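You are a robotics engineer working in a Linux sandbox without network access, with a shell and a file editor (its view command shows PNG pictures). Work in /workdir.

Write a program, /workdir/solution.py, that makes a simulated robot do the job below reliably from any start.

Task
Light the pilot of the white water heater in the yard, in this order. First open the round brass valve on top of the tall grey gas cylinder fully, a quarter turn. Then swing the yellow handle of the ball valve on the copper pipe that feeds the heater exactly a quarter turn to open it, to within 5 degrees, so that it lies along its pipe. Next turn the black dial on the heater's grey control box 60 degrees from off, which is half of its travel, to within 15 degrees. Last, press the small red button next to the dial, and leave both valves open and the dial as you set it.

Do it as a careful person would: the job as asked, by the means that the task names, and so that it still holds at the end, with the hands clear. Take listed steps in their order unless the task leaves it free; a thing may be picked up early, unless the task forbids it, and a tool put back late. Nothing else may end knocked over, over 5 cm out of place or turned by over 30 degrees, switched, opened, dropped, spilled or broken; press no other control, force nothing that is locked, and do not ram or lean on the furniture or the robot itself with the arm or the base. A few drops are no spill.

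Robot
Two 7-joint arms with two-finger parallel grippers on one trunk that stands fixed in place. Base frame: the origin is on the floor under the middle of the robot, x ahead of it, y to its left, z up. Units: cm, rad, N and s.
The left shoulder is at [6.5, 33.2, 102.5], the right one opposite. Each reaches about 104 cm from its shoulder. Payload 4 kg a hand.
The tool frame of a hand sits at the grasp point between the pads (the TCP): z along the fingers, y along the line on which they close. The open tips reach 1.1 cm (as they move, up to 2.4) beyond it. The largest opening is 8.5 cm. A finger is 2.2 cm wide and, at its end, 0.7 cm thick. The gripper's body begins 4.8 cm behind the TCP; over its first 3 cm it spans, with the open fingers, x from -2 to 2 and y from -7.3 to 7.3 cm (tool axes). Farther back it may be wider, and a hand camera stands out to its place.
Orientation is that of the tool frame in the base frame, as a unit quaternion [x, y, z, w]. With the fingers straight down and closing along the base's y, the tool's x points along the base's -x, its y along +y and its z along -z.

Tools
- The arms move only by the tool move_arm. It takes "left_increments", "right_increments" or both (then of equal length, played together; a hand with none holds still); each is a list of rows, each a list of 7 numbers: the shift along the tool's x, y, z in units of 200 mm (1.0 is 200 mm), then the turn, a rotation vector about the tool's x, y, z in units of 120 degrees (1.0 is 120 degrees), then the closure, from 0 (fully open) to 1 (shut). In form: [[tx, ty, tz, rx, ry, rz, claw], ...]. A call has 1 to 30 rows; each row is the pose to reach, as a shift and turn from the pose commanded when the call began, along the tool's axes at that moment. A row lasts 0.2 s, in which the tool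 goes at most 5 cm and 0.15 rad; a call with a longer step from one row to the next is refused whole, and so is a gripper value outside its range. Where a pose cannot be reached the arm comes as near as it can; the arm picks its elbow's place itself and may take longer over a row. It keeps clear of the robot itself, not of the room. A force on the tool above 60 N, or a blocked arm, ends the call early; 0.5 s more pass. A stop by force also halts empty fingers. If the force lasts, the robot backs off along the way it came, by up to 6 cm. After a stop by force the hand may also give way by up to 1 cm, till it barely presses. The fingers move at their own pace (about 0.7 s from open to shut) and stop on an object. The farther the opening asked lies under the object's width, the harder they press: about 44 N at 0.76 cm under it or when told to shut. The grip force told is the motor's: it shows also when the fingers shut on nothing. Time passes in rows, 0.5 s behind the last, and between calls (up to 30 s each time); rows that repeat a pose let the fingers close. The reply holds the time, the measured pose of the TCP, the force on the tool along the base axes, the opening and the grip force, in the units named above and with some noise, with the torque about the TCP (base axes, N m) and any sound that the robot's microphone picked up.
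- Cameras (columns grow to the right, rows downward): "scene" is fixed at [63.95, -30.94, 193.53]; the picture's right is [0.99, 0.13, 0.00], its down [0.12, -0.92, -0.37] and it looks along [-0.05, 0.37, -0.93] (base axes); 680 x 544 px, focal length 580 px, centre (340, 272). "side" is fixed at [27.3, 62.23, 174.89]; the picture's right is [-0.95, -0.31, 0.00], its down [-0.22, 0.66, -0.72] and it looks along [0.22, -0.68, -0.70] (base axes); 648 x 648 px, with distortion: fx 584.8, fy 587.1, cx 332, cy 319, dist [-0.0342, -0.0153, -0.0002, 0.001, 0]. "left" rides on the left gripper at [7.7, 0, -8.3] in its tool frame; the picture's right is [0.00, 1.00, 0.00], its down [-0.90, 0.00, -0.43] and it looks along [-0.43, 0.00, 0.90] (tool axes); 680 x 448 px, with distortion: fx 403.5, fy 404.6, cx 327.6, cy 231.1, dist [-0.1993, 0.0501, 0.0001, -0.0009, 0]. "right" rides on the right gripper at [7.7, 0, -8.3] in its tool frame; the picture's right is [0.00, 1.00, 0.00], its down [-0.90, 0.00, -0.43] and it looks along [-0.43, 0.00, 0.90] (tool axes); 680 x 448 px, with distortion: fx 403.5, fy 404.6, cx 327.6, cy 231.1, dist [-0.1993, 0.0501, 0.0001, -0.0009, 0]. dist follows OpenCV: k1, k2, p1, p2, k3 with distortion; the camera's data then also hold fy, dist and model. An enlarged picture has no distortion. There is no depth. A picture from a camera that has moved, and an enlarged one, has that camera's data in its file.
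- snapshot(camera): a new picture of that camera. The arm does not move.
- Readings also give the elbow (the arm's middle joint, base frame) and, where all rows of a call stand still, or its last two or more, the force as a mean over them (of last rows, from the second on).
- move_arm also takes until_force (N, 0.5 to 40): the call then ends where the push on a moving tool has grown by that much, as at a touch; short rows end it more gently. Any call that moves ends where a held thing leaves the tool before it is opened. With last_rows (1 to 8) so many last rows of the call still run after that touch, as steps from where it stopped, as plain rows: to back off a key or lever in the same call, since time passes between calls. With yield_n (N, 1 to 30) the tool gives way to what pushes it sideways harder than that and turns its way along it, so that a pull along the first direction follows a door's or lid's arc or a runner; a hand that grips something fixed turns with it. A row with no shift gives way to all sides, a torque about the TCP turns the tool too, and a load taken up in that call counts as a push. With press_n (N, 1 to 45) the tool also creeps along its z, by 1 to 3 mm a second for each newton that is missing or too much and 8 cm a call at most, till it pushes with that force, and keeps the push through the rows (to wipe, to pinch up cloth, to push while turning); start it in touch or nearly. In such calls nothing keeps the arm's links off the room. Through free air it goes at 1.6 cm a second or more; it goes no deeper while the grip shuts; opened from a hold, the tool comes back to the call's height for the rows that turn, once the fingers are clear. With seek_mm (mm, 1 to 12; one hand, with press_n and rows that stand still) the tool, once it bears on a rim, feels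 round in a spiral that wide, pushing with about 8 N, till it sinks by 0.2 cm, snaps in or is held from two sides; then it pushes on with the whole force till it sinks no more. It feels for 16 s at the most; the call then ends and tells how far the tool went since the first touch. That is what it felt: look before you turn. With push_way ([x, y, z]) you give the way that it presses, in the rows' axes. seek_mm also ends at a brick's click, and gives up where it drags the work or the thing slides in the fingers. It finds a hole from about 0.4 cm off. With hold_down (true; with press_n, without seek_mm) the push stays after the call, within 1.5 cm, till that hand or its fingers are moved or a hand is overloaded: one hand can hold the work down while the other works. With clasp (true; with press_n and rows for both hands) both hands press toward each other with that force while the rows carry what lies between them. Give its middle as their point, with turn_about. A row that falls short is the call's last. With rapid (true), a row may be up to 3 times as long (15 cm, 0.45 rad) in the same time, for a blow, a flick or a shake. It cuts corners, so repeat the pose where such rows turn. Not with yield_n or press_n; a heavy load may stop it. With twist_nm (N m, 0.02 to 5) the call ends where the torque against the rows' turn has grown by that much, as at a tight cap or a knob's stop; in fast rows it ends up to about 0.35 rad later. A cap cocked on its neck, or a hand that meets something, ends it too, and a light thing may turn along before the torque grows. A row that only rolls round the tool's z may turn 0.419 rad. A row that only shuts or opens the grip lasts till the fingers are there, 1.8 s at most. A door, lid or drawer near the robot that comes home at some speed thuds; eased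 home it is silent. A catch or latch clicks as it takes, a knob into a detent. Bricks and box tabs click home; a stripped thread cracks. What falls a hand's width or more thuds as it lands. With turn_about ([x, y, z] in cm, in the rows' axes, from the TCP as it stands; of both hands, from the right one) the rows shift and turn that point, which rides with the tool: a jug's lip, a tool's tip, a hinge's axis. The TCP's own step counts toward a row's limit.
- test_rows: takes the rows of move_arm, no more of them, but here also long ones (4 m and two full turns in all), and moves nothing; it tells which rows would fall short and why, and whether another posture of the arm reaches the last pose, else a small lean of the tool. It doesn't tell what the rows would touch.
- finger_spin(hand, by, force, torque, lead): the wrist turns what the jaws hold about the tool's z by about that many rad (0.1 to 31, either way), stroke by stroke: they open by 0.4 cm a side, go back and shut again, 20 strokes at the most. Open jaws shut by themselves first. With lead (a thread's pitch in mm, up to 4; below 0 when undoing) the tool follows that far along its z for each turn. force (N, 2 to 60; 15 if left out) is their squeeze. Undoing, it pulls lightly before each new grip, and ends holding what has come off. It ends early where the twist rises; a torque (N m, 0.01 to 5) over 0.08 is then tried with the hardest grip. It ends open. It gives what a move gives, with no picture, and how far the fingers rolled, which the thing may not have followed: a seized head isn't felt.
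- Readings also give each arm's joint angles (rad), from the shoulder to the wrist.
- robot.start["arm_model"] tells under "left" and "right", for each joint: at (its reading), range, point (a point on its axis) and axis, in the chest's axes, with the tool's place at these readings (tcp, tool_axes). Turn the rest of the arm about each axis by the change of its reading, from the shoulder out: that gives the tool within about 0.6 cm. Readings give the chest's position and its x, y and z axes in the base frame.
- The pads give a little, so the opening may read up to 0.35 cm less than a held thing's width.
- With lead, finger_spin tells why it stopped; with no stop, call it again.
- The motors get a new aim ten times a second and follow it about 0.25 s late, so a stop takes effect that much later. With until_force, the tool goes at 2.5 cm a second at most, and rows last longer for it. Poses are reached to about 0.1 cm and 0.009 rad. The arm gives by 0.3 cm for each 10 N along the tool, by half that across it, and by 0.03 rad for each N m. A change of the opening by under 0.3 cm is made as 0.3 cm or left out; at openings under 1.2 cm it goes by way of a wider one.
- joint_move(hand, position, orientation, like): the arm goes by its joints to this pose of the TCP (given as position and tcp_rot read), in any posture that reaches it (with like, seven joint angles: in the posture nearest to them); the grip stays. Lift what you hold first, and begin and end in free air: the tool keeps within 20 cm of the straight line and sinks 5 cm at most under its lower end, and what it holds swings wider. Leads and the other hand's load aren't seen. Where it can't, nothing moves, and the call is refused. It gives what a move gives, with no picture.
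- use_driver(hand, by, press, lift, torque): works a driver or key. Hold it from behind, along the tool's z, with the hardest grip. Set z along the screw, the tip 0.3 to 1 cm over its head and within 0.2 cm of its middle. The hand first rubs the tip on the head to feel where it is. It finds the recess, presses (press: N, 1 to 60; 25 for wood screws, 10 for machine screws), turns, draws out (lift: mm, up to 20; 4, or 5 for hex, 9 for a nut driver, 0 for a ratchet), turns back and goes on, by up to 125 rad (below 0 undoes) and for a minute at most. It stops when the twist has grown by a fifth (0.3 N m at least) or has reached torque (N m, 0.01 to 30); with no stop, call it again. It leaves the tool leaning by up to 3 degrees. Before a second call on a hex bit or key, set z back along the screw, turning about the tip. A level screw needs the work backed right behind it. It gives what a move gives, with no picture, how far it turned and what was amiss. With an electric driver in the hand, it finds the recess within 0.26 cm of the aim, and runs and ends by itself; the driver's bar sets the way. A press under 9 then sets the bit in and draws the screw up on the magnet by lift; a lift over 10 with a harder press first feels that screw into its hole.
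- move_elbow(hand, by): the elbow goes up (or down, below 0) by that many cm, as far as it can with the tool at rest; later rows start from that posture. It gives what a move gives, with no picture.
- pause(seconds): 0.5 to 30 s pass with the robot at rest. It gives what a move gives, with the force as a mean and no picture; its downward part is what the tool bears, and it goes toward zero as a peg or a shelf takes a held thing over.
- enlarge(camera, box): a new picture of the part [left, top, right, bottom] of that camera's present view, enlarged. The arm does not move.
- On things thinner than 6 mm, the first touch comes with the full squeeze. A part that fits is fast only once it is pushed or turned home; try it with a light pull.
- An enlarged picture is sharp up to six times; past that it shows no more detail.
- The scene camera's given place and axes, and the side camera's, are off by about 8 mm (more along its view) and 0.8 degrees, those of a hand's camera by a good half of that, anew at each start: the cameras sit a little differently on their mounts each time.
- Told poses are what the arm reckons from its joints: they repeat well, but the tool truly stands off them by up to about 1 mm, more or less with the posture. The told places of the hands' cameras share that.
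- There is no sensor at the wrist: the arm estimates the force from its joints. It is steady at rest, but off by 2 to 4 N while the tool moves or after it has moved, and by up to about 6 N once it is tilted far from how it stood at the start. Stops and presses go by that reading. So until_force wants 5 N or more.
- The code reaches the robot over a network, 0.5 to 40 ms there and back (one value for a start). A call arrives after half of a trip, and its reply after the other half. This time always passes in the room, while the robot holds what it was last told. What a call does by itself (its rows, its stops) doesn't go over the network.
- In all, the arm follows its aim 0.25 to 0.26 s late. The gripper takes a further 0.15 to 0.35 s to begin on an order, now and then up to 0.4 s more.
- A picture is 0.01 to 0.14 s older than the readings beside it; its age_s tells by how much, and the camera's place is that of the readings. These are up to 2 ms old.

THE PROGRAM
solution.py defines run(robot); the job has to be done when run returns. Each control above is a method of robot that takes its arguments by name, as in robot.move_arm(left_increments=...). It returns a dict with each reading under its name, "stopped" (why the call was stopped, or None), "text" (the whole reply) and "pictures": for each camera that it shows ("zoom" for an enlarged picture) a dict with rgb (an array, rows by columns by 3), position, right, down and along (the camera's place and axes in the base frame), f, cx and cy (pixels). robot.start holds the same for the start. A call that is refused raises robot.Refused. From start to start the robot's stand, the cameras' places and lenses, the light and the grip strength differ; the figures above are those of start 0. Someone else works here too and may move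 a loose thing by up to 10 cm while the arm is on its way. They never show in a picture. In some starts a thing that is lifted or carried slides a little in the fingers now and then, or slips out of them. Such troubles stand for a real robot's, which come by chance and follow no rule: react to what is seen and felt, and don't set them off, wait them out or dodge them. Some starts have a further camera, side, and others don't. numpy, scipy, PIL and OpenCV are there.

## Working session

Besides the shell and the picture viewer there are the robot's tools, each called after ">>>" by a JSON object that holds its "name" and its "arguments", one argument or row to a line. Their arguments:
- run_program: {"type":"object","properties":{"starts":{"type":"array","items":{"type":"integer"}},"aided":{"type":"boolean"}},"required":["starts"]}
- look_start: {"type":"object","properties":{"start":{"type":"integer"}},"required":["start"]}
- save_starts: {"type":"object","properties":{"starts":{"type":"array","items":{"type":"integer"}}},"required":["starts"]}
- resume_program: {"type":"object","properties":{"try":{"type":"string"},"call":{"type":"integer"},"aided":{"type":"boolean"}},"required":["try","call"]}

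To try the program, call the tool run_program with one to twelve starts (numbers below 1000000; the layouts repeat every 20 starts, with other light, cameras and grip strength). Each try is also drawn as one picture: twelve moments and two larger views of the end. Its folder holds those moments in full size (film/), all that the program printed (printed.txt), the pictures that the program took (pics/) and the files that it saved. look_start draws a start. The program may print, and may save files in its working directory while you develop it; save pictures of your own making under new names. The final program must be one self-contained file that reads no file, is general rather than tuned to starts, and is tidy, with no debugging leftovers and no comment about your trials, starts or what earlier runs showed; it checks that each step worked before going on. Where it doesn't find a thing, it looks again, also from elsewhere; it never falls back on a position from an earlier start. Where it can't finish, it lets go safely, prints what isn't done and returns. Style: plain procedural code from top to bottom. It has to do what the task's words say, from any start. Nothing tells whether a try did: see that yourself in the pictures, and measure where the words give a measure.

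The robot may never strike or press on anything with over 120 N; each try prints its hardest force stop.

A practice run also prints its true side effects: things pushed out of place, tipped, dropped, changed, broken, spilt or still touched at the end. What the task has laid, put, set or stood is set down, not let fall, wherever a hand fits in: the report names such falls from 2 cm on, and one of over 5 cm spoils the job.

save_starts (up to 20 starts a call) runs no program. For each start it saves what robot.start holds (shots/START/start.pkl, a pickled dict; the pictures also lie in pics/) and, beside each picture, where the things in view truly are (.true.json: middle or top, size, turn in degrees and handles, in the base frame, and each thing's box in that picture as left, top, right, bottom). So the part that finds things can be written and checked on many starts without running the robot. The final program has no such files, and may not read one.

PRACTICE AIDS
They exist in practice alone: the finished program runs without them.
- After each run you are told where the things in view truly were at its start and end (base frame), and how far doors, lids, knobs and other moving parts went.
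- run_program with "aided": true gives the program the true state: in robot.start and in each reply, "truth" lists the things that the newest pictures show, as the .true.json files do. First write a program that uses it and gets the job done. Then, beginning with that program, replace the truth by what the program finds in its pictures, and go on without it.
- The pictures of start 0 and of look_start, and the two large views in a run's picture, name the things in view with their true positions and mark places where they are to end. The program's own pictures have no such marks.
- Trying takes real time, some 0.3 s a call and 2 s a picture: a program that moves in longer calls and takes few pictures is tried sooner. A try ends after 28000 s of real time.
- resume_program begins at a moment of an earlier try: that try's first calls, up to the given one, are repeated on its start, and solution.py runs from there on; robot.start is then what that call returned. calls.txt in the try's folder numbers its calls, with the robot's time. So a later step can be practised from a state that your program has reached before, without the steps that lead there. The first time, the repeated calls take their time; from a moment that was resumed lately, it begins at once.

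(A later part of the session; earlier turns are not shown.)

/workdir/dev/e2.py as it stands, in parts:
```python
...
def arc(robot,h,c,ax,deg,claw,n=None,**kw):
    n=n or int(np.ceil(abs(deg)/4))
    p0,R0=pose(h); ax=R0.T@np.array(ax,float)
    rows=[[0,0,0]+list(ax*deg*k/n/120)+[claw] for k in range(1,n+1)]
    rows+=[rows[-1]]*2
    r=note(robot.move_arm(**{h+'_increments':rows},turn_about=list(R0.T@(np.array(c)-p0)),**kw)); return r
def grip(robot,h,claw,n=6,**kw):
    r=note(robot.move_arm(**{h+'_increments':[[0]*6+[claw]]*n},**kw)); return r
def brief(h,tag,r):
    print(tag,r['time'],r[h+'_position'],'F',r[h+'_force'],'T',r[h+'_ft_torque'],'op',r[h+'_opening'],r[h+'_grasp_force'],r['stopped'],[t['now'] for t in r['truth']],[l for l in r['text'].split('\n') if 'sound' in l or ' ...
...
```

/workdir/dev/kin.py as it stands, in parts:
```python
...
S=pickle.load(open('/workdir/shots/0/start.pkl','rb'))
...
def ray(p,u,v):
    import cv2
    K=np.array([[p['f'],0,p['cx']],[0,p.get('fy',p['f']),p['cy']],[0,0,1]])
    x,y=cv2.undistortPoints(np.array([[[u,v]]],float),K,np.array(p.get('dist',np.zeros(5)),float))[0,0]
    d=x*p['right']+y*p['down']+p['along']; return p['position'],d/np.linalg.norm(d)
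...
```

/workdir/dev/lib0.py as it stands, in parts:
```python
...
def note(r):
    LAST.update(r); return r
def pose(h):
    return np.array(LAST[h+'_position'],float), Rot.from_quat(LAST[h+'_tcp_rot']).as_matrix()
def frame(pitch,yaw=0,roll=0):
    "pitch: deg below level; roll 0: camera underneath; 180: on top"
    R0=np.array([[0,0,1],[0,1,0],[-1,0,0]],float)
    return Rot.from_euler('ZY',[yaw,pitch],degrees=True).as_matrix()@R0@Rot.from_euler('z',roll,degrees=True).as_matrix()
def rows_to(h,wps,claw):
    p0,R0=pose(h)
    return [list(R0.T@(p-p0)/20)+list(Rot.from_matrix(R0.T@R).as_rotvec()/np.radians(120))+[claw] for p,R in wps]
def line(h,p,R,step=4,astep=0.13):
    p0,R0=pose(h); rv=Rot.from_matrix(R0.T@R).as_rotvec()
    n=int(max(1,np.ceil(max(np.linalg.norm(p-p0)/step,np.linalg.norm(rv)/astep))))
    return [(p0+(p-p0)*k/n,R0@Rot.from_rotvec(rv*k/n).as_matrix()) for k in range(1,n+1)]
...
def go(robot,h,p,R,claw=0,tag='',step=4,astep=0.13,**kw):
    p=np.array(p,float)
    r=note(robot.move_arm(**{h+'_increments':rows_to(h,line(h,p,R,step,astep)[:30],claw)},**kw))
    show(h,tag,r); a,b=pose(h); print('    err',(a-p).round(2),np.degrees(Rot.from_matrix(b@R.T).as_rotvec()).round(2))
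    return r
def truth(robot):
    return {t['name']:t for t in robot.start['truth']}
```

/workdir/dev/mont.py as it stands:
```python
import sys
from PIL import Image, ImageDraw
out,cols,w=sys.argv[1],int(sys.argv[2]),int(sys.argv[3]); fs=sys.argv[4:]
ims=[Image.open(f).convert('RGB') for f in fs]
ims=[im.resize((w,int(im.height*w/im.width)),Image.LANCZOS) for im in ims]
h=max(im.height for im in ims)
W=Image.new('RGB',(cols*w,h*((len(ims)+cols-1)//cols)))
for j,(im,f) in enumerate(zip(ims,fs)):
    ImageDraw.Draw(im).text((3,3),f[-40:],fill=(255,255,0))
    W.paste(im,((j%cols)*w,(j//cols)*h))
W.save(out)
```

```bash
cd /workdir/dev; sed -n '1,/^def run/p' e2.py | head -n -1 > lib1.py; cat > e3.py <<'E'
def rx(d): return Rot.from_euler('x',d,degrees=True).as_matrix()
def run(robot):
    note(robot.start); T=truth(robot)
    W=np.array(T['gas cylinder valve']['centre'])+[0,0,0.3]
    D=np.array(T['water heater dial']['handles'][0]); B=np.array(T['pilot button']['handles'][0])
    P=np.array(T['water heater gas cock']['pivot']); P[0]=T['water heater gas cock']['handles'][0][0]
    h='right'
    R=frame(45,0,0); go(robot,h,W-R[:,2]*14+[0,0,1],R,tag='r')
    R=frame(45,0,179); go(robot,h,W-R[:,2]*10,R,tag='r')
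    for s in range(2):
        R=frame(45,-25,180); go(robot,h,W,R,tag='r')
        grip(robot,h,1); brief(h,'turn',arc(robot,h,W,[0,0,1],50,1,n=20,twist_nm=0.8)); brief(h,'open',grip(robot,h,0))
    p,R=pose(h); go(robot,h,p-R[:,2]*12,R,0,tag='r')
    h='left'
    R=frame(50); go(robot,h,D-R[:,2]*16,R,tag='dial look')
    R=frame(45,-15,45); go(robot,h,D-R[:,2]*14+[0,-18,0],R,tag='via')
    z=frame(35,-15)[:,2]
    def lev(deg,back=0):
        d=rx(-deg)@[0,-1,0]; y=np.cross(d,z); y/=np.linalg.norm(y); R=np.c_[np.cross(y,z),y,z]
        return P+6*d-z*(1+back),R
    go(robot,h,*lev(0,10),0.5,tag='pre'); robot.snapshot(camera=h)
    go(robot,h,*lev(0),0.5,tag='in',step=1.5)
    brief(h,'shut',grip(robot,h,1)); brief(h,'loose',grip(robot,h,0.8)); robot.snapshot(camera=h)
    for a in (5,20,40,60,80,88,91,94,97):
        p,R=lev(a); brief(h,'lever %d'%a,note(robot.move_arm(left_increments=rows_to(h,line(h,p,R,0.5,0.07)+[(p,R)]*2,0.8))))
    p,R=lev(90); go(robot,h,p,R,0.8,tag='back'); brief(h,'open',grip(robot,h,0.5))
    go(robot,h,*lev(90,10),0.5,tag='out'); robot.snapshot(camera=h)
    R=frame(45,-5); go(robot,h,D-R[:,2]*14+[0,-15,0],R,0.5,tag='via')
    R=frame(45); go(robot,h,D-R[:,2]*8,R,0.6,tag='pre'); robot.snapshot(camera=h)
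    tip=D+[0.5,0,0]
    p=tip-2.35*R[:,2]+1.1*R[:,0]
    go(robot,h,p,R,0.6,tag='in',step=1,until_force=10)
    brief(h,'shut',grip(robot,h,1)); robot.snapshot(camera=h)
    for k in range(4): brief(h,'dial',arc(robot,h,D,[1,0,0],15,1))
    brief(h,'open',grip(robot,h,0.6))
    p,R=pose(h); go(robot,h,p-R[:,2]*7,R,0.6,tag='out'); robot.snapshot(camera=h)
    R=rx(45)@frame(45); p=B-2.4*R[:,2]+1.1*R[:,0]
    go(robot,h,p-R[:,2]*3-[1,0,0],R,1,tag='pre'); brief(h,'shut',grip(robot,h,1)); robot.snapshot(camera=h)
    go(robot,h,p-[1,0,0],R,1,tag='pre')
    for k in range(11):
        r=note(robot.move_arm(left_increments=[list(R.T@[0.2/20,0,0])+[0,0,0,1]]*3)); brief(h,'press',r)
        if r['left_force'][0]<-20: break
    r=robot.pause(seconds=5); print(r['text']); robot.snapshot(camera=h)
    go(robot,h,p-R[:,2]*3-[1,0,0],R,1,tag='pre')
    R=frame(50,20); go(robot,h,B-R[:,2]*10,R,0,tag='pre'); robot.snapshot(camera=h)
E
cat lib0.py lib1.py e3.py > ../solution.py
```

```text
(no output)
```

>>> {"name": "run_program", "arguments": {
  "starts": [3],
  "aided": true
}}

```text
start 3: the program ran to its end; ended at 111 s after 65 calls; force stops 0; side effects: none; picture: runs/005_start3/film.png
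truly, at the start (base frame, cm): gas cylinder valve middle [77.0, -25.0, 108.0], turned to 0.0 degrees (shut 0.0, open 90.0); water heater gas cock middle [53.9, 4.5, 70.0], turned to -0.0 degrees (shut 0.0, open 90.0); water heater dial middle [53.0, 34.5, 95.0], turned to -0.0 degrees (shut 0.0, open 120.0); pilot button middle [53.4, 30.2, 89.5], slid to -0.0 (shut 0.0, open 0.4)
truly, at the end (base frame, cm): gas cylinder valve middle [77.0, -25.0, 108.0], turned to 50.3 degrees (shut 0.0, open 90.0); water heater gas cock middle [53.9, 8.0, 73.5], turned to 90.0 degrees (shut 0.0, open 90.0); water heater dial middle [53.0, 34.5, 95.0], turned to 5.1 degrees (shut 0.0, open 120.0); pilot button middle [53.4, 30.2, 89.5], slid to -0.0 (shut 0.0, open 0.4); yard door bolt middle [56.7, 65.0, 85.0], slid to 0.0 (shut 3.5, open 0.0)
truly, parts that move: gas cylinder valve turns from 0 (shut) to 90 (open) degrees: 0 at the start, 0 to 50.3 on the way, 50.3 at the end; water heater gas cock turns from 0 (shut) to 90 (open) degrees: -0 at the start, -0 to 90 on the way, 90 at the end; water heater dial turns from 0 (shut) to 120 (open) degrees: -0 at the start, -0 to 5.1 on the way, 5.1 at the end; pilot button slides from 0 (shut) to 4 (open) mm: -0 at the start, -0 to 4 on the way, -0 at the end; yard door bolt slides from 35 (shut) to 0 (open) mm: 0 at the start, 0 to 0 on the way, 0 at the end
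[]
press 92.2 [49.89, 29.61, 90.12] F [-0.6, -1.7, 0.9] T [0.16, 0.09, 0.19] op 0.0 25.7 None [50.3, 90.0, 5.1, -0.0, 0.0] []
press 93.4 [50.12, 29.6, 90.13] F [-0.8, -1.5, -0.2] T [0.24, -0.11, 0.1] op 0.0 25.2 None [50.3, 90.0, 5.1, -0.0, 0.0] []
press 94.5 [50.35, 29.61, 90.11] F [-1.2, -1.2, 0.0] T [0.21, -0.02, 0.05] op 0.0 25.5 None [50.3, 90.0, 5.1, -0.0, 0.0] []
press 95.6 [50.48, 29.63, 90.12] F [-1.0, -0.2, 0.6] T [0.06, -0.06, -0.02] op 0.0 25.7 None [50.3, 90.0, 5.1, -0.0, 0.0] []
press 96.8 [50.66, 29.57, 90.13] F [-2.1, -0.4, 1.1] T [0.02, -0.07, -0.18] op 0.0 21.2 None [50.3, 90.0, 5.1, 0.11, 0.0] []
press 97.9 [50.84, 29.58, 90.14] F [-3.8, 0.8, 1.0] T [-0.02, -0.03, -0.23] op 0.0 22.4 None [50.3, 90.0, 5.1, 0.28, 0.0] ['heard: click']
press 99.0 [50.96, 29.58, 90.15] F [-5.4, 0.1, 0.7] T [0.01, -0.13, -0.27] op 0.0 22.2 None [50.3, 90.0, 5.1, 0.4, 0.0] []
press 100.2 [50.98, 29.58, 90.15] F [-10.1, -0.6, 1.3] T [0.0, -0.13, -0.25] op 0.0 22.1 None [50.3, 90.0, 5.1, 0.4, 0.0] []
press 101.3 [51.0, 29.58, 90.16] F [-15.2, -0.9, 2.2] T [0.01, -0.08, -0.21] op 0.0 21.9 None [50.3, 90.0, 5.1, 0.4, 0.0] []
press 102.4 [51.01, 29.57, 90.16] F [-18.7, -0.4, 2.7] T [-0.01, -0.08, -0.18] op 0.0 21.8 None [50.3, 90.0, 5.1, 0.4, 0.0] []
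time: 108.0
left_position: [51.01, 29.57, 90.16]
left_tcp_rot: [0.144, 0.854, 0.358, 0.349]
left_force: [-18.6, -0.5, 2.7]
left_mean force: [-18.61, -0.47, 2.73]
left_ft_torque: [0.0, -0.09, -0.18]
left_opening: 0.0
left_grasp_force: 21.7
left_joint angles: [0.276, 0.717, -0.56, 2.32, 1.73, 1.361, 1.23]
left_elbow: [32.51, 26.2, 134.41]
right_position: [69.34, -28.65, 116.84]
right_tcp_rot: [0.902, 0.201, 0.372, -0.085]
right_force: [-2.9, -2.1, 0.3]
right_mean force: [-2.91, -2.07, 0.32]
right_ft_torque: [0.41, -0.16, -0.03]
right_opening: 8.53
right_grasp_force: 0.2
right_joint angles: [0.667, 0.52, 1.316, 1.415, -1.213, 1.22, 1.171]
right_elbow: [23.51, -20.51, 138.71]
chest position: [-0.03, -0.01, 102.48]
chest axes: [[1.0, 0.0, 0.0005], [0.0, 1.0, 0.0], [-0.0005, 0.0, 1.0]]
pre t 109.0 [48.14, 28.12, 91.66] F [1.5, 0.4, -0.1] T [-0.11, 0.25, 0.09] op 0.0 26.4 q [0.328, 0.674, -0.621, 2.372, 1.653, 1.398, 1.185] el [30.81, 25.3, 135.62] stop None []
    err [0.74 0.07 0.01] [-0.53 -0.5  -0.37]
pre t 110.9 [46.94, 27.99, 97.2] F [-0.9, 0.6, -0.6] T [-0.06, -0.19, -0.23] op 8.53 0.0 q [-0.202, 0.168, -0.771, 2.286, 1.276, 0.672, 1.23] el [12.3, 34.99, 144.0] stop None []
    err [-0.02 -0.01  0.04] [0.41 0.19 0.01]
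```

```bash
cd /workdir; d=$(ls -d runs/* | tail -1); grep -v '^right_\|^left_\|^chest' $d/printed.txt | cut -c1-200 | sed 's/stop None \[\]//'; python3 dev/mont.py /tmp/m.png 3 600 $(ls $d/pics/*.png | grep -v 000_)
```

```text
r t 2.8 [67.03, -24.96, 119.21] F [-4.4, -2.9, 1.1] T [0.38, -0.17, 0.17] op 8.53 0.0 q [0.934, 0.276, 0.991, 1.47, -0.281, 0.735, -3.068] el [13.82, -23.91, 142.8] 
    err [-0.07  0.04  0.01] [-0.02 -0.03 -0.26]
r t 5.1 [67.71, -24.95, 118.44] F [-2.5, -0.8, 2.4] T [0.23, 0.18, -0.18] op 8.53 0.1 q [0.951, 1.021, 2.175, 1.478, -1.553, 1.56, -3.06] el [28.31, -4.49, 123.99] 
    err [-2.22  0.05  3.07] [-101.25   -0.13  100.99]
r t 5.8 [67.69, -24.97, 118.43] F [-2.4, -0.8, 2.3] T [0.22, 0.18, -0.19] op 8.53 0.0 q [0.951, 1.019, 2.173, 1.478, -1.553, 1.56, -3.06] el [28.21, -4.5, 124.1] 
    err [-9.31  0.03 10.13] [-107.78   23.66  118.45]
turn 13.3 [70.99, -32.11, 118.44] F [-2.3, 0.3, -0.4] T [0.17, -0.16, -0.35] op 0.0 25.3 None [0.0, -0.0, -0.0, -0.0] []
open 15.8 [70.98, -32.12, 118.45] F [-2.3, 0.3, -0.3] T [0.16, -0.16, -0.35] op 8.53 0.0 None [0.0, -0.0, -0.0, -0.0] []
r t 20.8 [76.93, -25.02, 108.31] F [-3.2, -2.0, 3.1] T [0.51, 0.04, 0.15] op 8.53 0.1 q [0.934, 1.044, 1.676, 1.244, -1.065, 1.038, -0.042] el [28.8, -4.19, 123.1] 
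    err [-0.07 -0.02  0.01] [ 0.37  0.09 -0.  ]
turn 28.6 [76.92, -25.11, 108.32] F [-6.1, -4.7, 0.6] T [0.06, -0.36, -0.25] op 6.32 32.0 None [50.3, -0.0, -0.0, -0.0] []
open 30.8 [77.03, -25.03, 108.33] F [-4.0, -1.1, 1.6] T [0.13, -0.25, -0.27] op 8.53 0.0 None [50.3, -0.0, -0.0, -0.0] []
r t 31.9 [69.39, -28.58, 116.8] F [-3.1, -2.1, 0.1] T [0.31, -0.42, -0.17] op 8.53 0.0 q [0.67, 0.52, 1.319, 1.421, -1.216, 1.218, 1.176] el [23.39, -20.51, 138.7] 
    err [ 0.04  0.08 -0.  ] [0. 0. 0.]
dial look t 33.6 [41.96, 34.54, 107.27] F [-1.3, -0.1, 1.1] T [0.11, 0.06, 0.11] op 8.53 0.1 q [1.342, -0.632, 0.726, 2.276, 1.012, 0.956, 2.091] el [1.08, 57.11, 136.68] 
    err [-0.06  0.04  0.01] [0.18 0.23 0.19]
via t 35.8 [42.74, 18.89, 104.98] F [0.2, 2.4, -0.8] T [-0.33, -0.15, -0.22] op 8.53 0.0 q [1.698, -0.426, 0.827, 2.37, 1.258, 0.717, 2.512] el [8.91, 49.68, 140.98] 
    err [ 0.   -0.17  0.08] [-0.21 -0.21 -0.13]
pre t 41.6 [43.72, 13.33, 93.84] F [-0.9, 0.9, 1.2] T [-0.1, 0.0, 0.07] op 4.32 0.1 q [-0.068, 0.415, -1.031, 2.529, 2.079, 0.874, 1.728] el [22.41, 35.0, 141.2] 
    err [-1.38  9.   17.53] [-15.02   9.94  14.21]
in t 46.0 [52.92, 2.14, 70.53] F [-0.5, 1.1, 2.7] T [-0.04, 0.17, 0.11] op 4.32 0.0 q [0.375, 1.306, -0.581, 2.142, 2.613, 1.414, 1.855] el [43.89, 18.81, 113.81] 
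    err [-0.09 -0.07 -0.04] [-0.12  0.22  0.15]
shut 48.3 [52.93, 2.13, 70.59] F [0.3, 0.6, 4.1] T [0.01, 0.13, 0.24] op 1.36 31.2 None [50.3, 0.0, -0.0, -0.0] []
loose 50.1 [52.93, 2.13, 70.59] F [0.0, 0.8, 2.3] T [-0.02, 0.08, 0.11] op 1.73 0.0 None [50.3, 0.0, -0.0, -0.0] []
lever 5 51.5 [52.92, 2.28, 70.94] F [-1.0, -0.2, -3.7] T [0.09, 0.08, -0.11] op 1.77 1.9 None [50.3, 1.3, -0.0, -0.0] []
lever 20 53.2 [52.95, 2.5, 72.73] F [-4.9, 0.2, -4.0] T [0.02, -0.15, -0.09] op 1.8 2.7 None [50.3, 18.4, -0.0, -0.0] []
lever 40 55.1 [52.92, 3.47, 74.44] F [-5.6, -2.5, -3.8] T [-0.08, -0.14, -0.05] op 1.8 3.4 None [50.3, 36.7, -0.0, -0.0] []
lever 60 57.0 [53.06, 5.27, 75.79] F [-3.2, -2.7, -3.8] T [0.17, -0.21, 0.01] op 1.8 2.3 None [50.3, 59.0, -0.0, -0.0] []
lever 80 59.2 [53.17, 7.18, 76.64] F [-2.3, -3.9, 0.3] T [0.15, 0.02, 0.25] op 1.77 1.4 None [50.3, 79.4, -0.0, -0.0] []
lever 88 60.7 [53.06, 7.97, 76.66] F [-2.1, -4.8, 0.8] T [0.29, -0.1, 0.35] op 1.77 1.8 None [50.3, 86.5, -0.0, -0.0] []
lever 91 61.9 [53.04, 8.37, 76.5] F [-0.4, -2.4, 1.2] T [-0.05, -0.2, 0.12] op 1.77 1.3 None [50.3, 90.0, -0.0, -0.0] []
lever 94 63.0 [52.99, 8.37, 76.49] F [0.7, -7.6, -0.4] T [0.17, -0.05, 0.1] op 1.84 3.9 None [50.3, 90.0, -0.0, -0.0] []
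lever 97 64.3 [52.86, 8.4, 76.49] F [0.7, -17.5, -1.9] T [0.33, 0.07, -0.07] op 1.97 7.0 None [50.3, 90.0, -0.0, -0.0] []
back t 65.2 [52.97, 8.49, 76.6] F [-1.0, -12.9, -1.9] T [-0.02, -0.05, -0.01] op 1.87 6.0 q [-0.052, 1.457, -1.038, 2.328, 2.684, 1.658, 0.913] el [47.6, 36.01, 107.82] 
    err [-0.04  0.28  0.03] [-0.26  0.15  0.34]
open 68.4 [52.97, 8.38, 76.61] F [-0.1, 0.4, 0.5] T [0.0, -0.02, 0.05] op 4.25 0.0 None [50.3, 90.0, -0.0, -0.0] []
out t 70.0 [47.12, 10.58, 81.3] F [-0.2, -0.5, -0.3] T [0.06, -0.04, 0.01] op 4.25 0.0 q [-0.009, 1.574, -1.304, 2.532, 2.557, 2.047, 0.988] el [48.11, 34.39, 102.89] 
    err [ 2.02  0.25 -1.01] [ 0.37 -0.5   0.99]
via t 70.8 [46.88, 10.55, 81.47] F [0.0, 1.6, 0.2] T [-0.05, 0.04, -0.12] op 4.25 0.0 q [0.002, 1.569, -1.326, 2.531, 2.519, 2.056, 0.979] el [48.1, 33.91, 103.2] 
    err [  4.44  -9.81 -23.43] [-1.09 -9.68 -8.72]
pre t 72.0 [47.02, 10.72, 81.58] F [0.2, -0.4, 1.0] T [0.04, 0.03, 0.08] op 3.43 0.1 q [-0.007, 1.564, -1.326, 2.531, 2.519, 2.049, 0.983] el [48.12, 34.3, 103.43] 
    err [  0.38 -23.78 -19.08] [ -0.67  -9.73 -13.71]
in t 72.8 [47.19, 11.05, 81.83] F [-0.8, -0.4, 0.8] T [0.05, -0.13, 0.07] op 3.43 0.0 q [-0.021, 1.566, -1.361, 2.527, 2.491, 2.047, 1.004] el [47.98, 34.89, 103.33] 
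    err [ -3.17 -23.45 -14.05] [ -0.42  -9.07 -13.11]
shut 75.1 [47.18, 11.05, 81.84] F [-0.9, -0.4, 0.7] T [0.05, -0.13, 0.06] op 0.0 24.0 None [50.3, 90.0, 5.1, -0.0] []
dial 76.9 [47.13, 15.32, 76.18] F [0.5, -0.7, 1.0] T [0.07, 0.06, 0.06] op 0.0 23.0 None [50.3, 90.0, 5.1, -0.0] []
dial 78.7 [47.18, 20.83, 71.91] F [-0.2, -1.1, 2.1] T [0.2, 0.16, 0.17] op 0.0 23.3 None [50.3, 90.0, 5.1, -0.0] []
dial 80.4 [47.11, 27.2, 69.17] F [-0.8, -0.3, 1.4] T [-0.08, -0.04, -0.03] op 0.0 23.3 None [50.3, 90.0, 5.1, -0.0, 0.0] []
dial 82.1 [47.07, 34.18, 68.15] F [-0.6, -0.6, 0.6] T [0.08, 0.02, 0.1] op 0.0 23.0 None [50.3, 90.0, 5.1, -0.0, 0.0] []
open 84.5 [47.17, 34.22, 68.14] F [-1.2, -1.0, 0.4] T [0.12, -0.06, 0.09] op 3.4 0.0 None [50.3, 90.0, 5.1, -0.0, 0.0] []
out t 85.5 [41.67, 31.25, 71.33] F [0.4, 1.3, 1.5] T [-0.15, 0.21, -0.13] op 3.4 0.1 q [0.634, 1.531, -0.272, 2.494, 2.0, 1.728, 0.564] el [40.19, 8.6, 104.3] 
    err [ 0.02 -0.06  0.03] [-0.04 -0.09 -0.05]
pre t 87.5 [47.36, 27.99, 91.66] F [-1.8, -0.1, 1.6] T [0.0, -0.06, -0.14] op 0.0 25.9 q [0.353, 0.672, -0.62, 2.375, 1.621, 1.405, 1.183] el [30.5, 24.72, 135.69] 
    err [-0.04 -0.06  0.01] [ 0.08 -0.05 -0.06]
shut 89.2 [47.34, 27.99, 91.61] F [-1.8, -0.2, 1.7] T [0.02, -0.05, -0.13] op 0.0 25.4 None [50.3, 90.0, 5.1, -0.0, 0.0] []
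pre t 90.0 [49.53, 29.63, 90.14] F [-1.7, -0.4, 2.0] T [-0.15, 0.07, 0.01] op 0.0 25.3 q [0.298, 0.719, -0.572, 2.361, 1.717, 1.386, 1.175] el [32.4, 25.52, 134.39] 
    err [ 0.    0.08 -0.01] [ 0.25 -0.07  0.53]
press 91.1 [49.72, 29.64, 90.13] F [-1.9, -0.9, 0.8] T [0.1, 0.02, -0.02] op 0.0 25.9 None [50.3, 90.0, 5.1, -0.0, 0.0] []
press 92.2 [49.89, 29.61, 90.12] F [-0.6, -1.7, 0.9] T [0.16, 0.09, 0.19] op 0.0 25.7 None [50.3, 90.0, 5.1, -0.0, 0.0] []
press 93.4 [50.12, 29.6, 90.13] F [-0.8, -1.5, -0.2] T [0.24, -0.11, 0.1] op 0.0 25.2 None [50.3, 90.0, 5.1, -0.0, 0.0] []
press 94.5 [50.35, 29.61, 90.11] F [-1.2, -1.2, 0.0] T [0.21, -0.02, 0.05] op 0.0 25.5 None [50.3, 90.0, 5.1, -0.0, 0.0] []
press 95.6 [50.48, 29.63, 90.12] F [-1.0, -0.2, 0.6] T [0.06, -0.06, -0.02] op 0.0 25.7 None [50.3, 90.0, 5.1, -0.0, 0.0] []
press 96.8 [50.66, 29.57, 90.13] F [-2.1, -0.4, 1.1] T [0.02, -0.07, -0.18] op 0.0 21.2 None [50.3, 90.0, 5.1, 0.11, 0.0] []
press 97.9 [50.84, 29.58, 90.14] F [-3.8, 0.8, 1.0] T [-0.02, -0.03, -0.23] op 0.0 22.4 None [50.3, 90.0, 5.1, 0.28, 0.0] ['heard: click']
press 99.0 [50.96, 29.58, 90.15] F [-5.4, 0.1, 0.7] T [0.01, -0.13, -0.27] op 0.0 22.2 None [50.3, 90.0, 5.1, 0.4, 0.0] []
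press 100.2 [50.98, 29.58, 90.15] F [-10.1, -0.6, 1.3] T [0.0, -0.13, -0.25] op 0.0 22.1 None [50.3, 90.0, 5.1, 0.4, 0.0] []
press 101.3 [51.0, 29.58, 90.16] F [-15.2, -0.9, 2.2] T [0.01, -0.08, -0.21] op 0.0 21.9 None [50.3, 90.0, 5.1, 0.4, 0.0] []
press 102.4 [51.01, 29.57, 90.16] F [-18.7, -0.4, 2.7] T [-0.01, -0.08, -0.18] op 0.0 21.8 None [50.3, 90.0, 5.1, 0.4, 0.0] []
time: 108.0
pre t 109.0 [48.14, 28.12, 91.66] F [1.5, 0.4, -0.1] T [-0.11, 0.25, 0.09] op 0.0 26.4 q [0.328, 0.674, -0.621, 2.372, 1.653, 1.398, 1.185] el [30.81, 25.3, 135.62] 
    err [0.74 0.07 0.01] [-0.53 -0.5  -0.37]
pre t 110.9 [46.94, 27.99, 97.2] F [-0.9, 0.6, -0.6] T [-0.06, -0.19, -0.23] op 8.53 0.0 q [-0.202, 0.168, -0.771, 2.286, 1.276, 0.672, 1.23] el [12.3, 34.99, 144.0] 
    err [-0.02 -0.01  0.04] [0.41 0.19 0.01]
```

View /tmp/m.png

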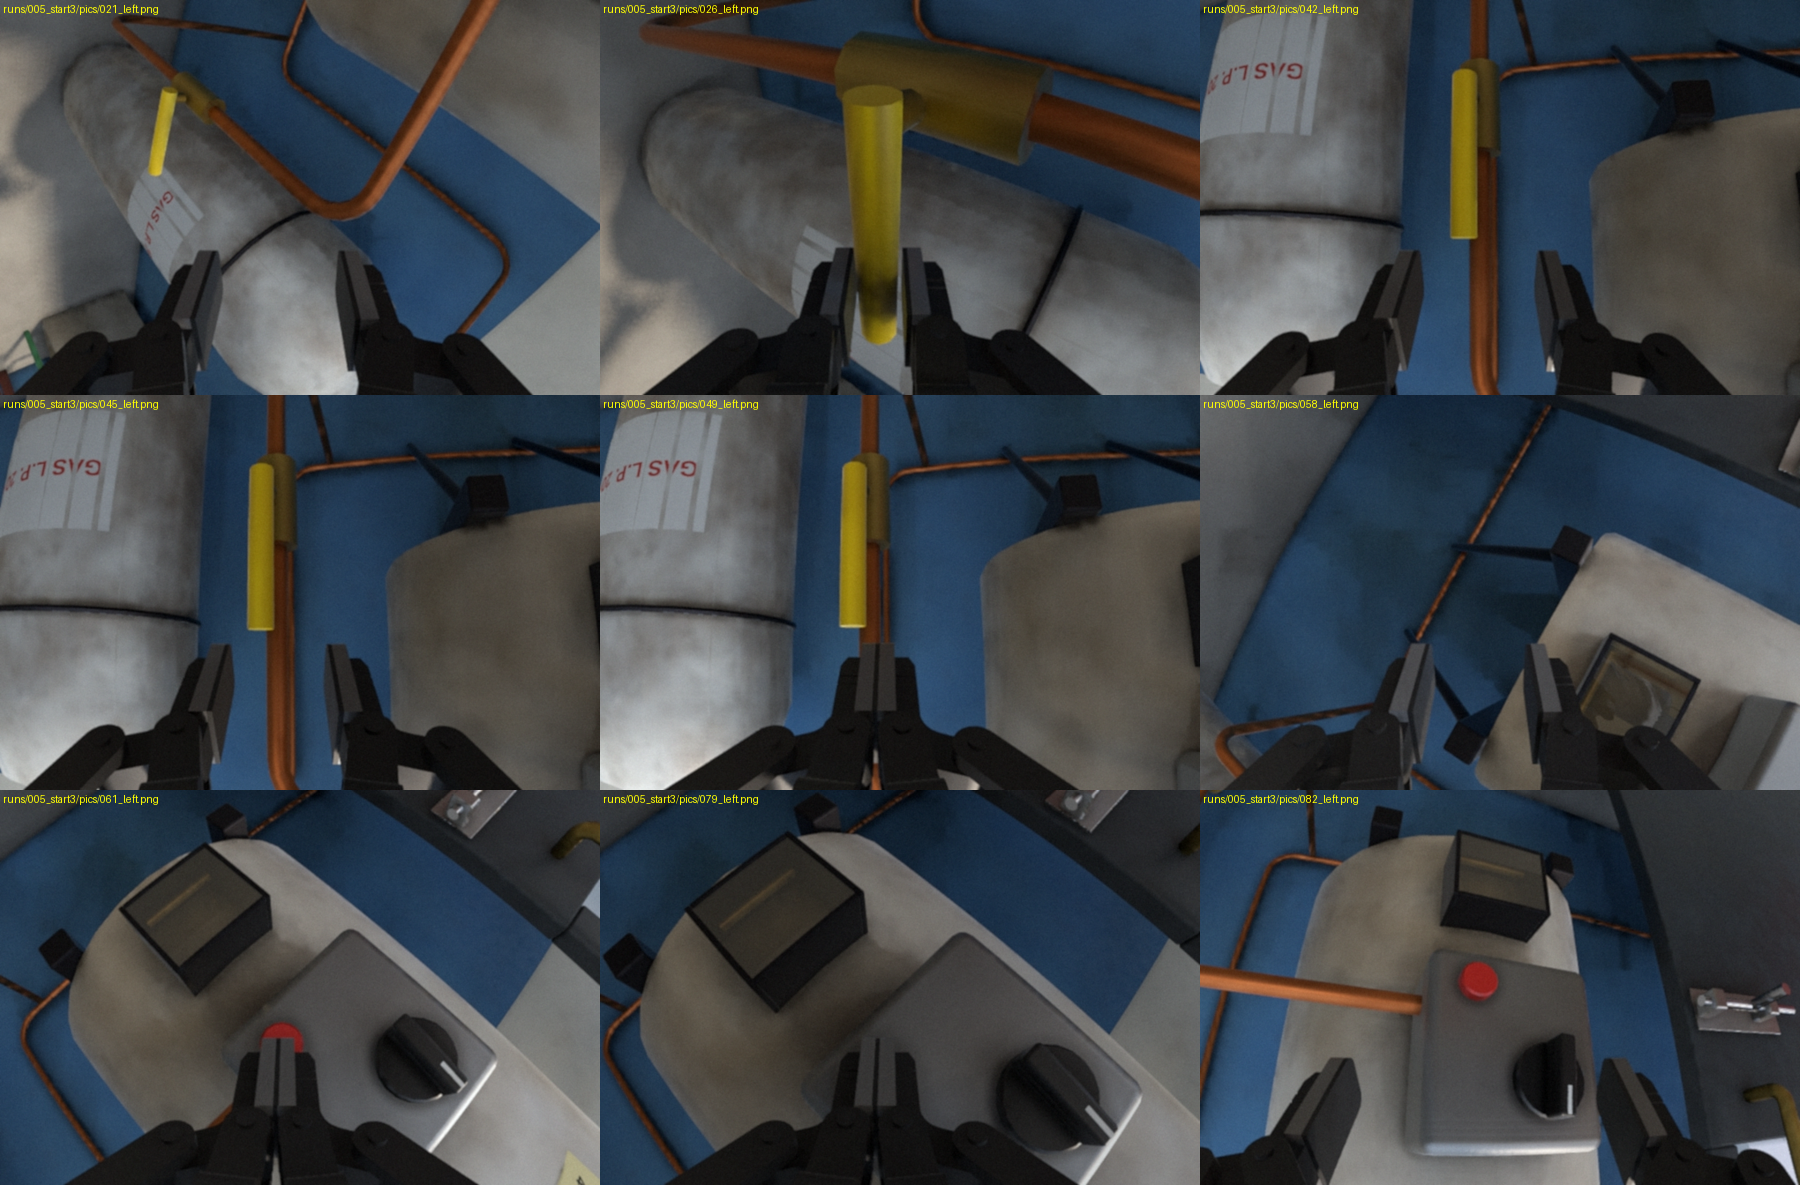

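>>> {"name": "save_starts", "arguments": {
  "starts": [20,21,22,23,45,66,87,108,129,150,1011,2032,3053,4074,5095,60116,70137,80158,90179,123456]
}}

```text
shots/20: start.pkl, pics/000_scene.true.json, pics/000_right.true.json, pics/000_left.true.json, pics/000_side.true.json
shots/21: start.pkl, pics/000_scene.true.json, pics/000_right.true.json, pics/000_left.true.json, pics/000_side.true.json
shots/22: start.pkl, pics/000_scene.true.json, pics/000_right.true.json, pics/000_left.true.json, pics/000_side.true.json
shots/23: start.pkl, pics/000_scene.true.json, pics/000_right.true.json, pics/000_left.true.json, pics/000_side.true.json
shots/45: start.pkl, pics/000_scene.true.json, pics/000_right.true.json, pics/000_left.true.json, pics/000_side.true.json
shots/66: start.pkl, pics/000_scene.true.json, pics/000_right.true.json, pics/000_left.true.json, pics/000_side.true.json
shots/87: start.pkl, pics/000_scene.true.json, pics/000_right.true.json, pics/000_left.true.json, pics/000_side.true.json
shots/108: start.pkl, pics/000_scene.true.json, pics/000_right.true.json, pics/000_left.true.json, pics/000_side.true.json
shots/129: start.pkl, pics/000_scene.true.json, pics/000_right.true.json, pics/000_left.true.json, pics/000_side.true.json
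shots/150: start.pkl, pics/000_scene.true.json, pics/000_right.true.json, pics/000_left.true.json, pics/000_side.true.json
shots/1011: start.pkl, pics/000_scene.true.json, pics/000_right.true.json, pics/000_left.true.json, pics/000_side.true.json
shots/2032: start.pkl, pics/000_scene.true.json, pics/000_right.true.json, pics/000_left.true.json, pics/000_side.true.json
shots/3053: start.pkl, pics/000_scene.true.json, pics/000_right.true.json, pics/000_left.true.json, pics/000_side.true.json
shots/4074: start.pkl, pics/000_scene.true.json, pics/000_right.true.json, pics/000_left.true.json, pics/000_side.true.json
shots/5095: start.pkl, pics/000_scene.true.json, pics/000_right.true.json, pics/000_left.true.json, pics/000_side.true.json
shots/60116: start.pkl, pics/000_scene.true.json, pics/000_right.true.json, pics/000_left.true.json, pics/000_side.true.json
shots/70137: start.pkl, pics/000_scene.true.json, pics/000_right.true.json, pics/000_left.true.json, pics/000_side.true.json
shots/80158: start.pkl, pics/000_scene.true.json, pics/000_right.true.json, pics/000_left.true.json, pics/000_side.true.json
shots/90179: start.pkl, pics/000_scene.true.json, pics/000_right.true.json, pics/000_left.true.json, pics/000_side.true.json
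shots/123456: start.pkl, pics/000_scene.true.json, pics/000_right.true.json, pics/000_left.true.json, pics/000_side.true.json
```

```bash
cd /workdir/dev; python3 -c "
import pickle,json,numpy as np,os
from kin import *
for i in sorted(map(int,os.listdir('../shots'))):
    s=pickle.load(open(f'../shots/{i}/start.pkl','rb'))
    t=json.load(open(f'../shots/{i}/pics/000_scene.true.json'))['things']
    print(i,len(s['pictures']),t[0]['centre'][:2],np.round(s['right_position']),np.round(s['right_joint angles'],1),np.round(s['left_position']),np.round(s['left_joint angles'],1), s['pictures']['left']['f'],s['pictures']['left']['rgb'].shape[:2])
def onz(p,u,v,z):
    o,d=ray(p,u,v); return (o+d*(z-o[2])/d[2]).round(1)
print('red leg',onz(S['pictures']['right'],79,72,0))
" | tail -32
```

```text
9 4 [82.0, -30.0] [ 36. -52. 123.] [-0.   0.1  0.7  1.2 -0.1  1.9 -2.5] [ 29.  24. 123.] [ 1.4 -0.2  0.8  1.4  0.2  1.9  2.5] 403.5 (448, 680)
10 4 [82.0, -20.0] [ 38. -46. 125.] [ 0.3  0.2  0.9  1.1 -0.1  2.  -2.6] [ 28.  25. 128.] [ 1.1 -0.1  0.6  1.2  0.1  2.1  2.7] 403.5 (448, 680)
11 4 [77.0, -25.0] [ 37.  -4. 123.] [ 0.7  0.3 -0.   0.9  0.   2.   2.4] [ 30.  23. 123.] [ 1.9 -0.3  1.   1.4  0.3  1.9  2.3] 403.5 (448, 680)
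12 4 [82.0, -25.0] [ 48. -55. 123.] [-0.3  0.5  0.4  0.6 -0.2  2.  -2.6] [ 35.  30. 123.] [-1.1  0.3 -1.8  1.3  0.3  1.9  2.6] 403.5 (448, 680)
13 4 [82.0, -30.0] [ 36. -52. 123.] [-0.   0.1  0.7  1.2 -0.1  1.9 -2.5] [ 32.  20. 123.] [ 0.9 -0.   0.4  1.3  0.   1.9  2.7] 403.5 (448, 680)
14 4 [82.0, -20.0] [ 38. -46. 123.] [ 0.5  0.2  1.1  1.2 -0.2  1.9 -2.6] [ 35.  30. 123.] [-1.1  0.4 -1.9  1.3  0.4  2.   2.5] 403.5 (448, 680)
15 4 [77.0, -25.0] [ 37.  -4. 123.] [ 0.7  0.3 -0.   0.9  0.   1.9  2.4] [ 32.  33. 126.] [-1.7 -0.3 -1.1  1.2 -0.3  2.  -2.7] 403.5 (448, 680)
16 4 [82.0, -20.0] [ 38. -46. 123.] [ 0.3  0.1  0.9  1.2 -0.1  1.9 -2.6] [ 31.  34. 123.] [-1.4 -0.2 -0.9  1.4 -0.2  1.9 -2.7] 403.5 (448, 680)
17 4 [77.0, -25.0] [ 49. -53. 123.] [-0.3  0.5  0.5  0.6 -0.2  2.1 -2.6] [ 29.  24. 123.] [ 1.1 -0.2  0.6  1.4  0.1  1.9  2.6] 403.5 (448, 680)
18 4 [77.0, -25.0] [ 38.  -1. 123.] [ 0.8  0.4  0.   0.7 -0.   2.   2.3] [ 27.  26. 126.] [ 1.1 -0.2  0.5  1.3  0.1  2.   2.6] 403.5 (448, 680)
19 4 [77.0, -25.0] [ 49. -54. 123.] [-0.3  0.5  0.5  0.6 -0.2  2.1 -2.6] [ 32.  33. 123.] [ 1.  -0.2  0.8  1.4  0.1  1.9  3. ] 403.5 (448, 680)
20 4 [82.0, -25.0] [ 48. -55. 123.] [-0.3  0.5  0.5  0.6 -0.2  2.  -2.5] [ 31.  21. 125.] [ 1.8 -0.2  1.1  1.3  0.2  2.   2.5] 403.5 (448, 680)
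21 4 [82.0, -30.0] [ 37.  -5. 123.] [ 0.7  0.3  0.   0.9 -0.   1.9  2.4] [ 29.  24. 123.] [ 1.1 -0.2  0.6  1.4  0.1  1.9  2.6] 403.5 (448, 680)
22 4 [82.0, -20.0] [ 38.  -1. 123.] [ 0.8  0.4  0.   0.8 -0.   2.   2.4] [ 33.  32. 123.] [-1.7 -0.3 -1.1  1.3 -0.3  2.  -2.6] 403.5 (448, 680)
23 4 [77.0, -25.0] [ 38.  -2. 123.] [ 0.8  0.4  0.   0.8 -0.   2.   2.4] [ 33.  32. 125.] [ 0.7 -0.1  0.6  1.3  0.   2.   3. ] 403.5 (448, 680)
45 4 [82.0, -30.0] [ 37.  -6. 123.] [ 0.7  0.3  0.   0.9 -0.   1.9  2.4] [ 31.  21. 123.] [ 1.7 -0.1  1.   1.3  0.1  1.9  2.5] 403.5 (448, 680)
66 4 [82.0, -20.0] [ 38.  -1. 123.] [ 0.8  0.4  0.   0.8 -0.   2.   2.4] [ 31.  34. 123.] [-1.6 -0.3 -0.9  1.4 -0.3  2.  -2.6] 403.5 (448, 680)
87 4 [77.0, -25.0] [ 37.  -4. 123.] [ 0.8  0.3  0.   0.8 -0.   2.   2.4] [ 30.  22. 123.] [ 1.3 -0.1  0.7  1.4  0.1  1.9  2.6] 403.5 (448, 680)
108 4 [82.0, -25.0] [ 37.  -4. 123.] [ 0.7  0.3 -0.   0.9  0.   1.9  2.4] [ 31.  21. 123.] [ 1.2 -0.1  0.7  1.3  0.1  1.9  2.6] 403.5 (448, 680)
129 4 [82.0, -30.0] [ 37.  -5. 123.] [ 0.7  0.3 -0.   0.9  0.   1.9  2.4] [ 31.  21. 126.] [ 0.8 -0.   0.3  1.2  0.   2.   2.7] 403.5 (448, 680)
150 4 [82.0, -20.0] [ 38.   0. 123.] [ 0.8  0.4 -0.   0.7  0.   2.   2.3] [ 31.  34. 123.] [-1.6 -0.3 -1.   1.3 -0.3  2.  -2.6] 403.5 (448, 680)
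1011 4 [77.0, -25.0] [ 38.   0. 123.] [ 0.8  0.4  0.   0.7 -0.   2.   2.3] [ 30.  23. 123.] [ 1.7 -0.2  0.9  1.4  0.2  1.9  2.4] 403.5 (448, 680)
2032 4 [82.0, -25.0] [ 37.  -4. 123.] [ 0.7  0.3 -0.   0.8  0.   2.   2.4] [ 31.  21. 126.] [ 0.9 -0.   0.5  1.2  0.   2.   2.7] 403.5 (448, 680)
3053 4 [82.0, -30.0] [ 36. -52. 123.] [ 0.   0.1  0.7  1.2 -0.1  1.9 -2.5] [ 31.  21. 123.] [ 1.7 -0.2  1.   1.3  0.2  1.9  2.5] 403.5 (448, 680)
4074 4 [82.0, -20.0] [ 38. -46. 123.] [ 0.3  0.1  0.9  1.2 -0.1  1.9 -2.6] [ 32.  33. 123.] [ 1.8 -0.5  1.   1.4  0.4  2.   2.4] 403.5 (448, 680)
5095 4 [77.0, -25.0] [ 38.  -1. 123.] [ 0.8  0.4  0.   0.8 -0.   2.   2.4] [ 33.  32. 123.] [ 1.2 -0.2  0.9  1.4  0.1  1.9  2.9] 403.5 (448, 680)
60116 4 [82.0, -20.0] [ 38.  -1. 123.] [ 0.8  0.4  0.   0.8 -0.   2.   2.4] [ 32.  33. 123.] [-1.7 -0.3 -1.1  1.3 -0.3  2.  -2.7] 403.5 (448, 680)
70137 4 [77.0, -25.0] [ 37.  -2. 123.] [ 0.8  0.4  0.   0.8 -0.   2.   2.4] [ 32.  33. 123.] [ 1.8 -0.5  0.9  1.4  0.4  2.   2.4] 403.5 (448, 680)
80158 4 [77.0, -25.0] [ 38.  -0. 123.] [ 0.8  0.4 -0.   0.7  0.   2.   2.3] [ 30.  23. 123.] [ 1.2 -0.2  0.6  1.4  0.1  1.9  2.6] 403.5 (448, 680)
90179 4 [77.0, -25.0] [ 38.  -1. 123.] [ 0.8  0.4  0.   0.8 -0.   2.   2.3] [ 30.  22. 123.] [ 1.6 -0.2  0.9  1.4  0.2  1.9  2.5] 403.5 (448, 680)
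123456 4 [82.0, -20.0] [ 38.  -2. 123.] [ 0.8  0.4  0.   0.8 -0.   2.   2.4] [ 33.  32. 123.] [ 1.1 -0.2  0.9  1.4  0.1  1.9  2.9] 403.5 (448, 680)
red leg [ 34.  -85.3   0. ]
```

```bash
cd /workdir/dev; cat > col.py <<'E'
import pickle,json,numpy as np,os,cv2
def proj(p,X):
    X=np.atleast_2d(X)-p['position']; c=np.c_[X@p['right'],X@p['down'],X@p['along']]
    K=np.array([[p['f'],0,p['cx']],[0,p.get('fy',p['f']),p['cy']],[0,0,1]])
    return cv2.projectPoints(c,np.zeros(3),np.zeros(3),K,np.array(p.get('dist',np.zeros(5)),float))[0][:,0]
def wb(rgb):
    f=rgb.astype(np.float32)+1; s=f[::4,::4].reshape(-1,3); s=s[(s.max(1)>50)&(s.max(1)<245)]
    g=np.ones(3)
    for lim in (0.35,0.25,0.15,0.12):
        t=s*g; m=(t.max(1)-t.min(1))/t.max(1)<lim
        med=np.median(s[m]/s[m].mean(1,keepdims=True),0); g=1/med
    return g
if __name__=='__main__':
  out={}
  for i in sorted(map(int,os.listdir('../shots'))):
    s=pickle.load(open(f'../shots/{i}/start.pkl','rb'))
    for c,p in s['pictures'].items():
        g=wb(p['rgb']); out.setdefault(('gain',c),[]).append(g)
        f=cv2.GaussianBlur(p['rgb'].astype(np.float32),(0,0),0.6)*g.astype(np.float32)
        hsv=cv2.cvtColor(f/255,cv2.COLOR_RGB2HSV); hsv[...,0]=(hsv[...,0]+60)%360-60
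        for t in json.load(open(f'../shots/{i}/pics/000_{c}.true.json'))['things']:
            if 'box' not in t or 'dial' in t['name']: continue
            l,u,r,b=t['box']; h=hsv[max(u,0):b,max(l,0):r].reshape(-1,3)
            if len(h)<10: continue
            lo,hi=(-30,15) if 'button' in t['name'] else (33,80)
            m=(h[:,0]>lo)&(h[:,0]<hi)&(h[:,1]>0.35)
            if m.sum()<3: print('none',i,c,t['name']); continue
            h=h[m]; ch=h[:,1]*h[:,2]; h=h[ch>=np.median(ch)]
            out.setdefault((t['name'],c),[]).append(np.r_[np.median(h,0),m.sum()])
  np.set_printoptions(precision=2,suppress=True)
  for k,v in sorted(out.items()): v=np.array(v); print(k,len(v),v.min(0),np.median(v,0),v.max(0))
E
python3 col.py
```

```text
('gain', 'left') 40 [0.93 0.98 0.9 ] [0.99 1.   1.01] [1.15 1.02 1.07]
('gain', 'right') 40 [0.93 0.99 0.96] [0.98 1.   1.02] [1.05 1.02 1.07]
('gain', 'scene') 40 [0.95 0.99 0.93] [1. 1. 1.] [1.09 1.02 1.05]
('gain', 'side') 40 [0.9  0.99 0.97] [0.99 1.   1.  ] [1.03 1.02 1.1 ]
('gas cylinder valve', 'right') 1 [46.19  0.44  0.36 14.  ] [46.19  0.44  0.36 14.  ] [46.19  0.44  0.36 14.  ]
('gas cylinder valve', 'scene') 40 [ 42.76   0.49   0.37 377.  ] [ 44.32   0.53   0.57 908.5 ] [  47.16    0.58    0.79 1757.  ]
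('gas cylinder valve', 'side') 40 [ 42.78   0.49   0.35 282.  ] [  43.94    0.54    0.43 1509.5 ] [  46.79    0.58    0.67 3789.  ]
('pilot button', 'left') 40 [  1.51   0.72   0.44 187.  ] [  1.93   0.75   0.54 233.5 ] [  2.27   0.77   0.61 267.  ]
('pilot button', 'right') 22 [  0.74   0.68   0.43 199.  ] [  1.81   0.71   0.54 221.  ] [  2.19   0.74   0.61 233.  ]
('pilot button', 'scene') 37 [-4.22  0.47  0.28 18.  ] [-0.34  0.61  0.38 43.  ] [ 2.74  0.71  0.54 76.  ]
('pilot button', 'side') 40 [-6.06  0.5   0.28 33.  ] [-2.28  0.56  0.37 50.5 ] [  2.45   0.77   0.59 228.  ]
('water heater gas cock', 'left') 40 [ 48.83   0.65   0.53 444.  ] [ 50.69   0.7    0.71 534.5 ] [ 51.66   0.74   0.8  583.  ]
('water heater gas cock', 'right') 40 [ 49.32   0.67   0.59 416.  ] [ 50.37   0.71   0.74 557.5 ] [ 52.95   0.74   0.82 633.  ]
('water heater gas cock', 'scene') 40 [ 48.92   0.6    0.58 161.  ] [ 50.2    0.67   0.7  269.  ] [ 51.56   0.72   0.81 446.  ]
('water heater gas cock', 'side') 40 [ 49.47   0.68   0.6  321.  ] [ 50.53   0.73   0.7  402.  ] [ 52.62   0.75   0.81 612.  ]
```

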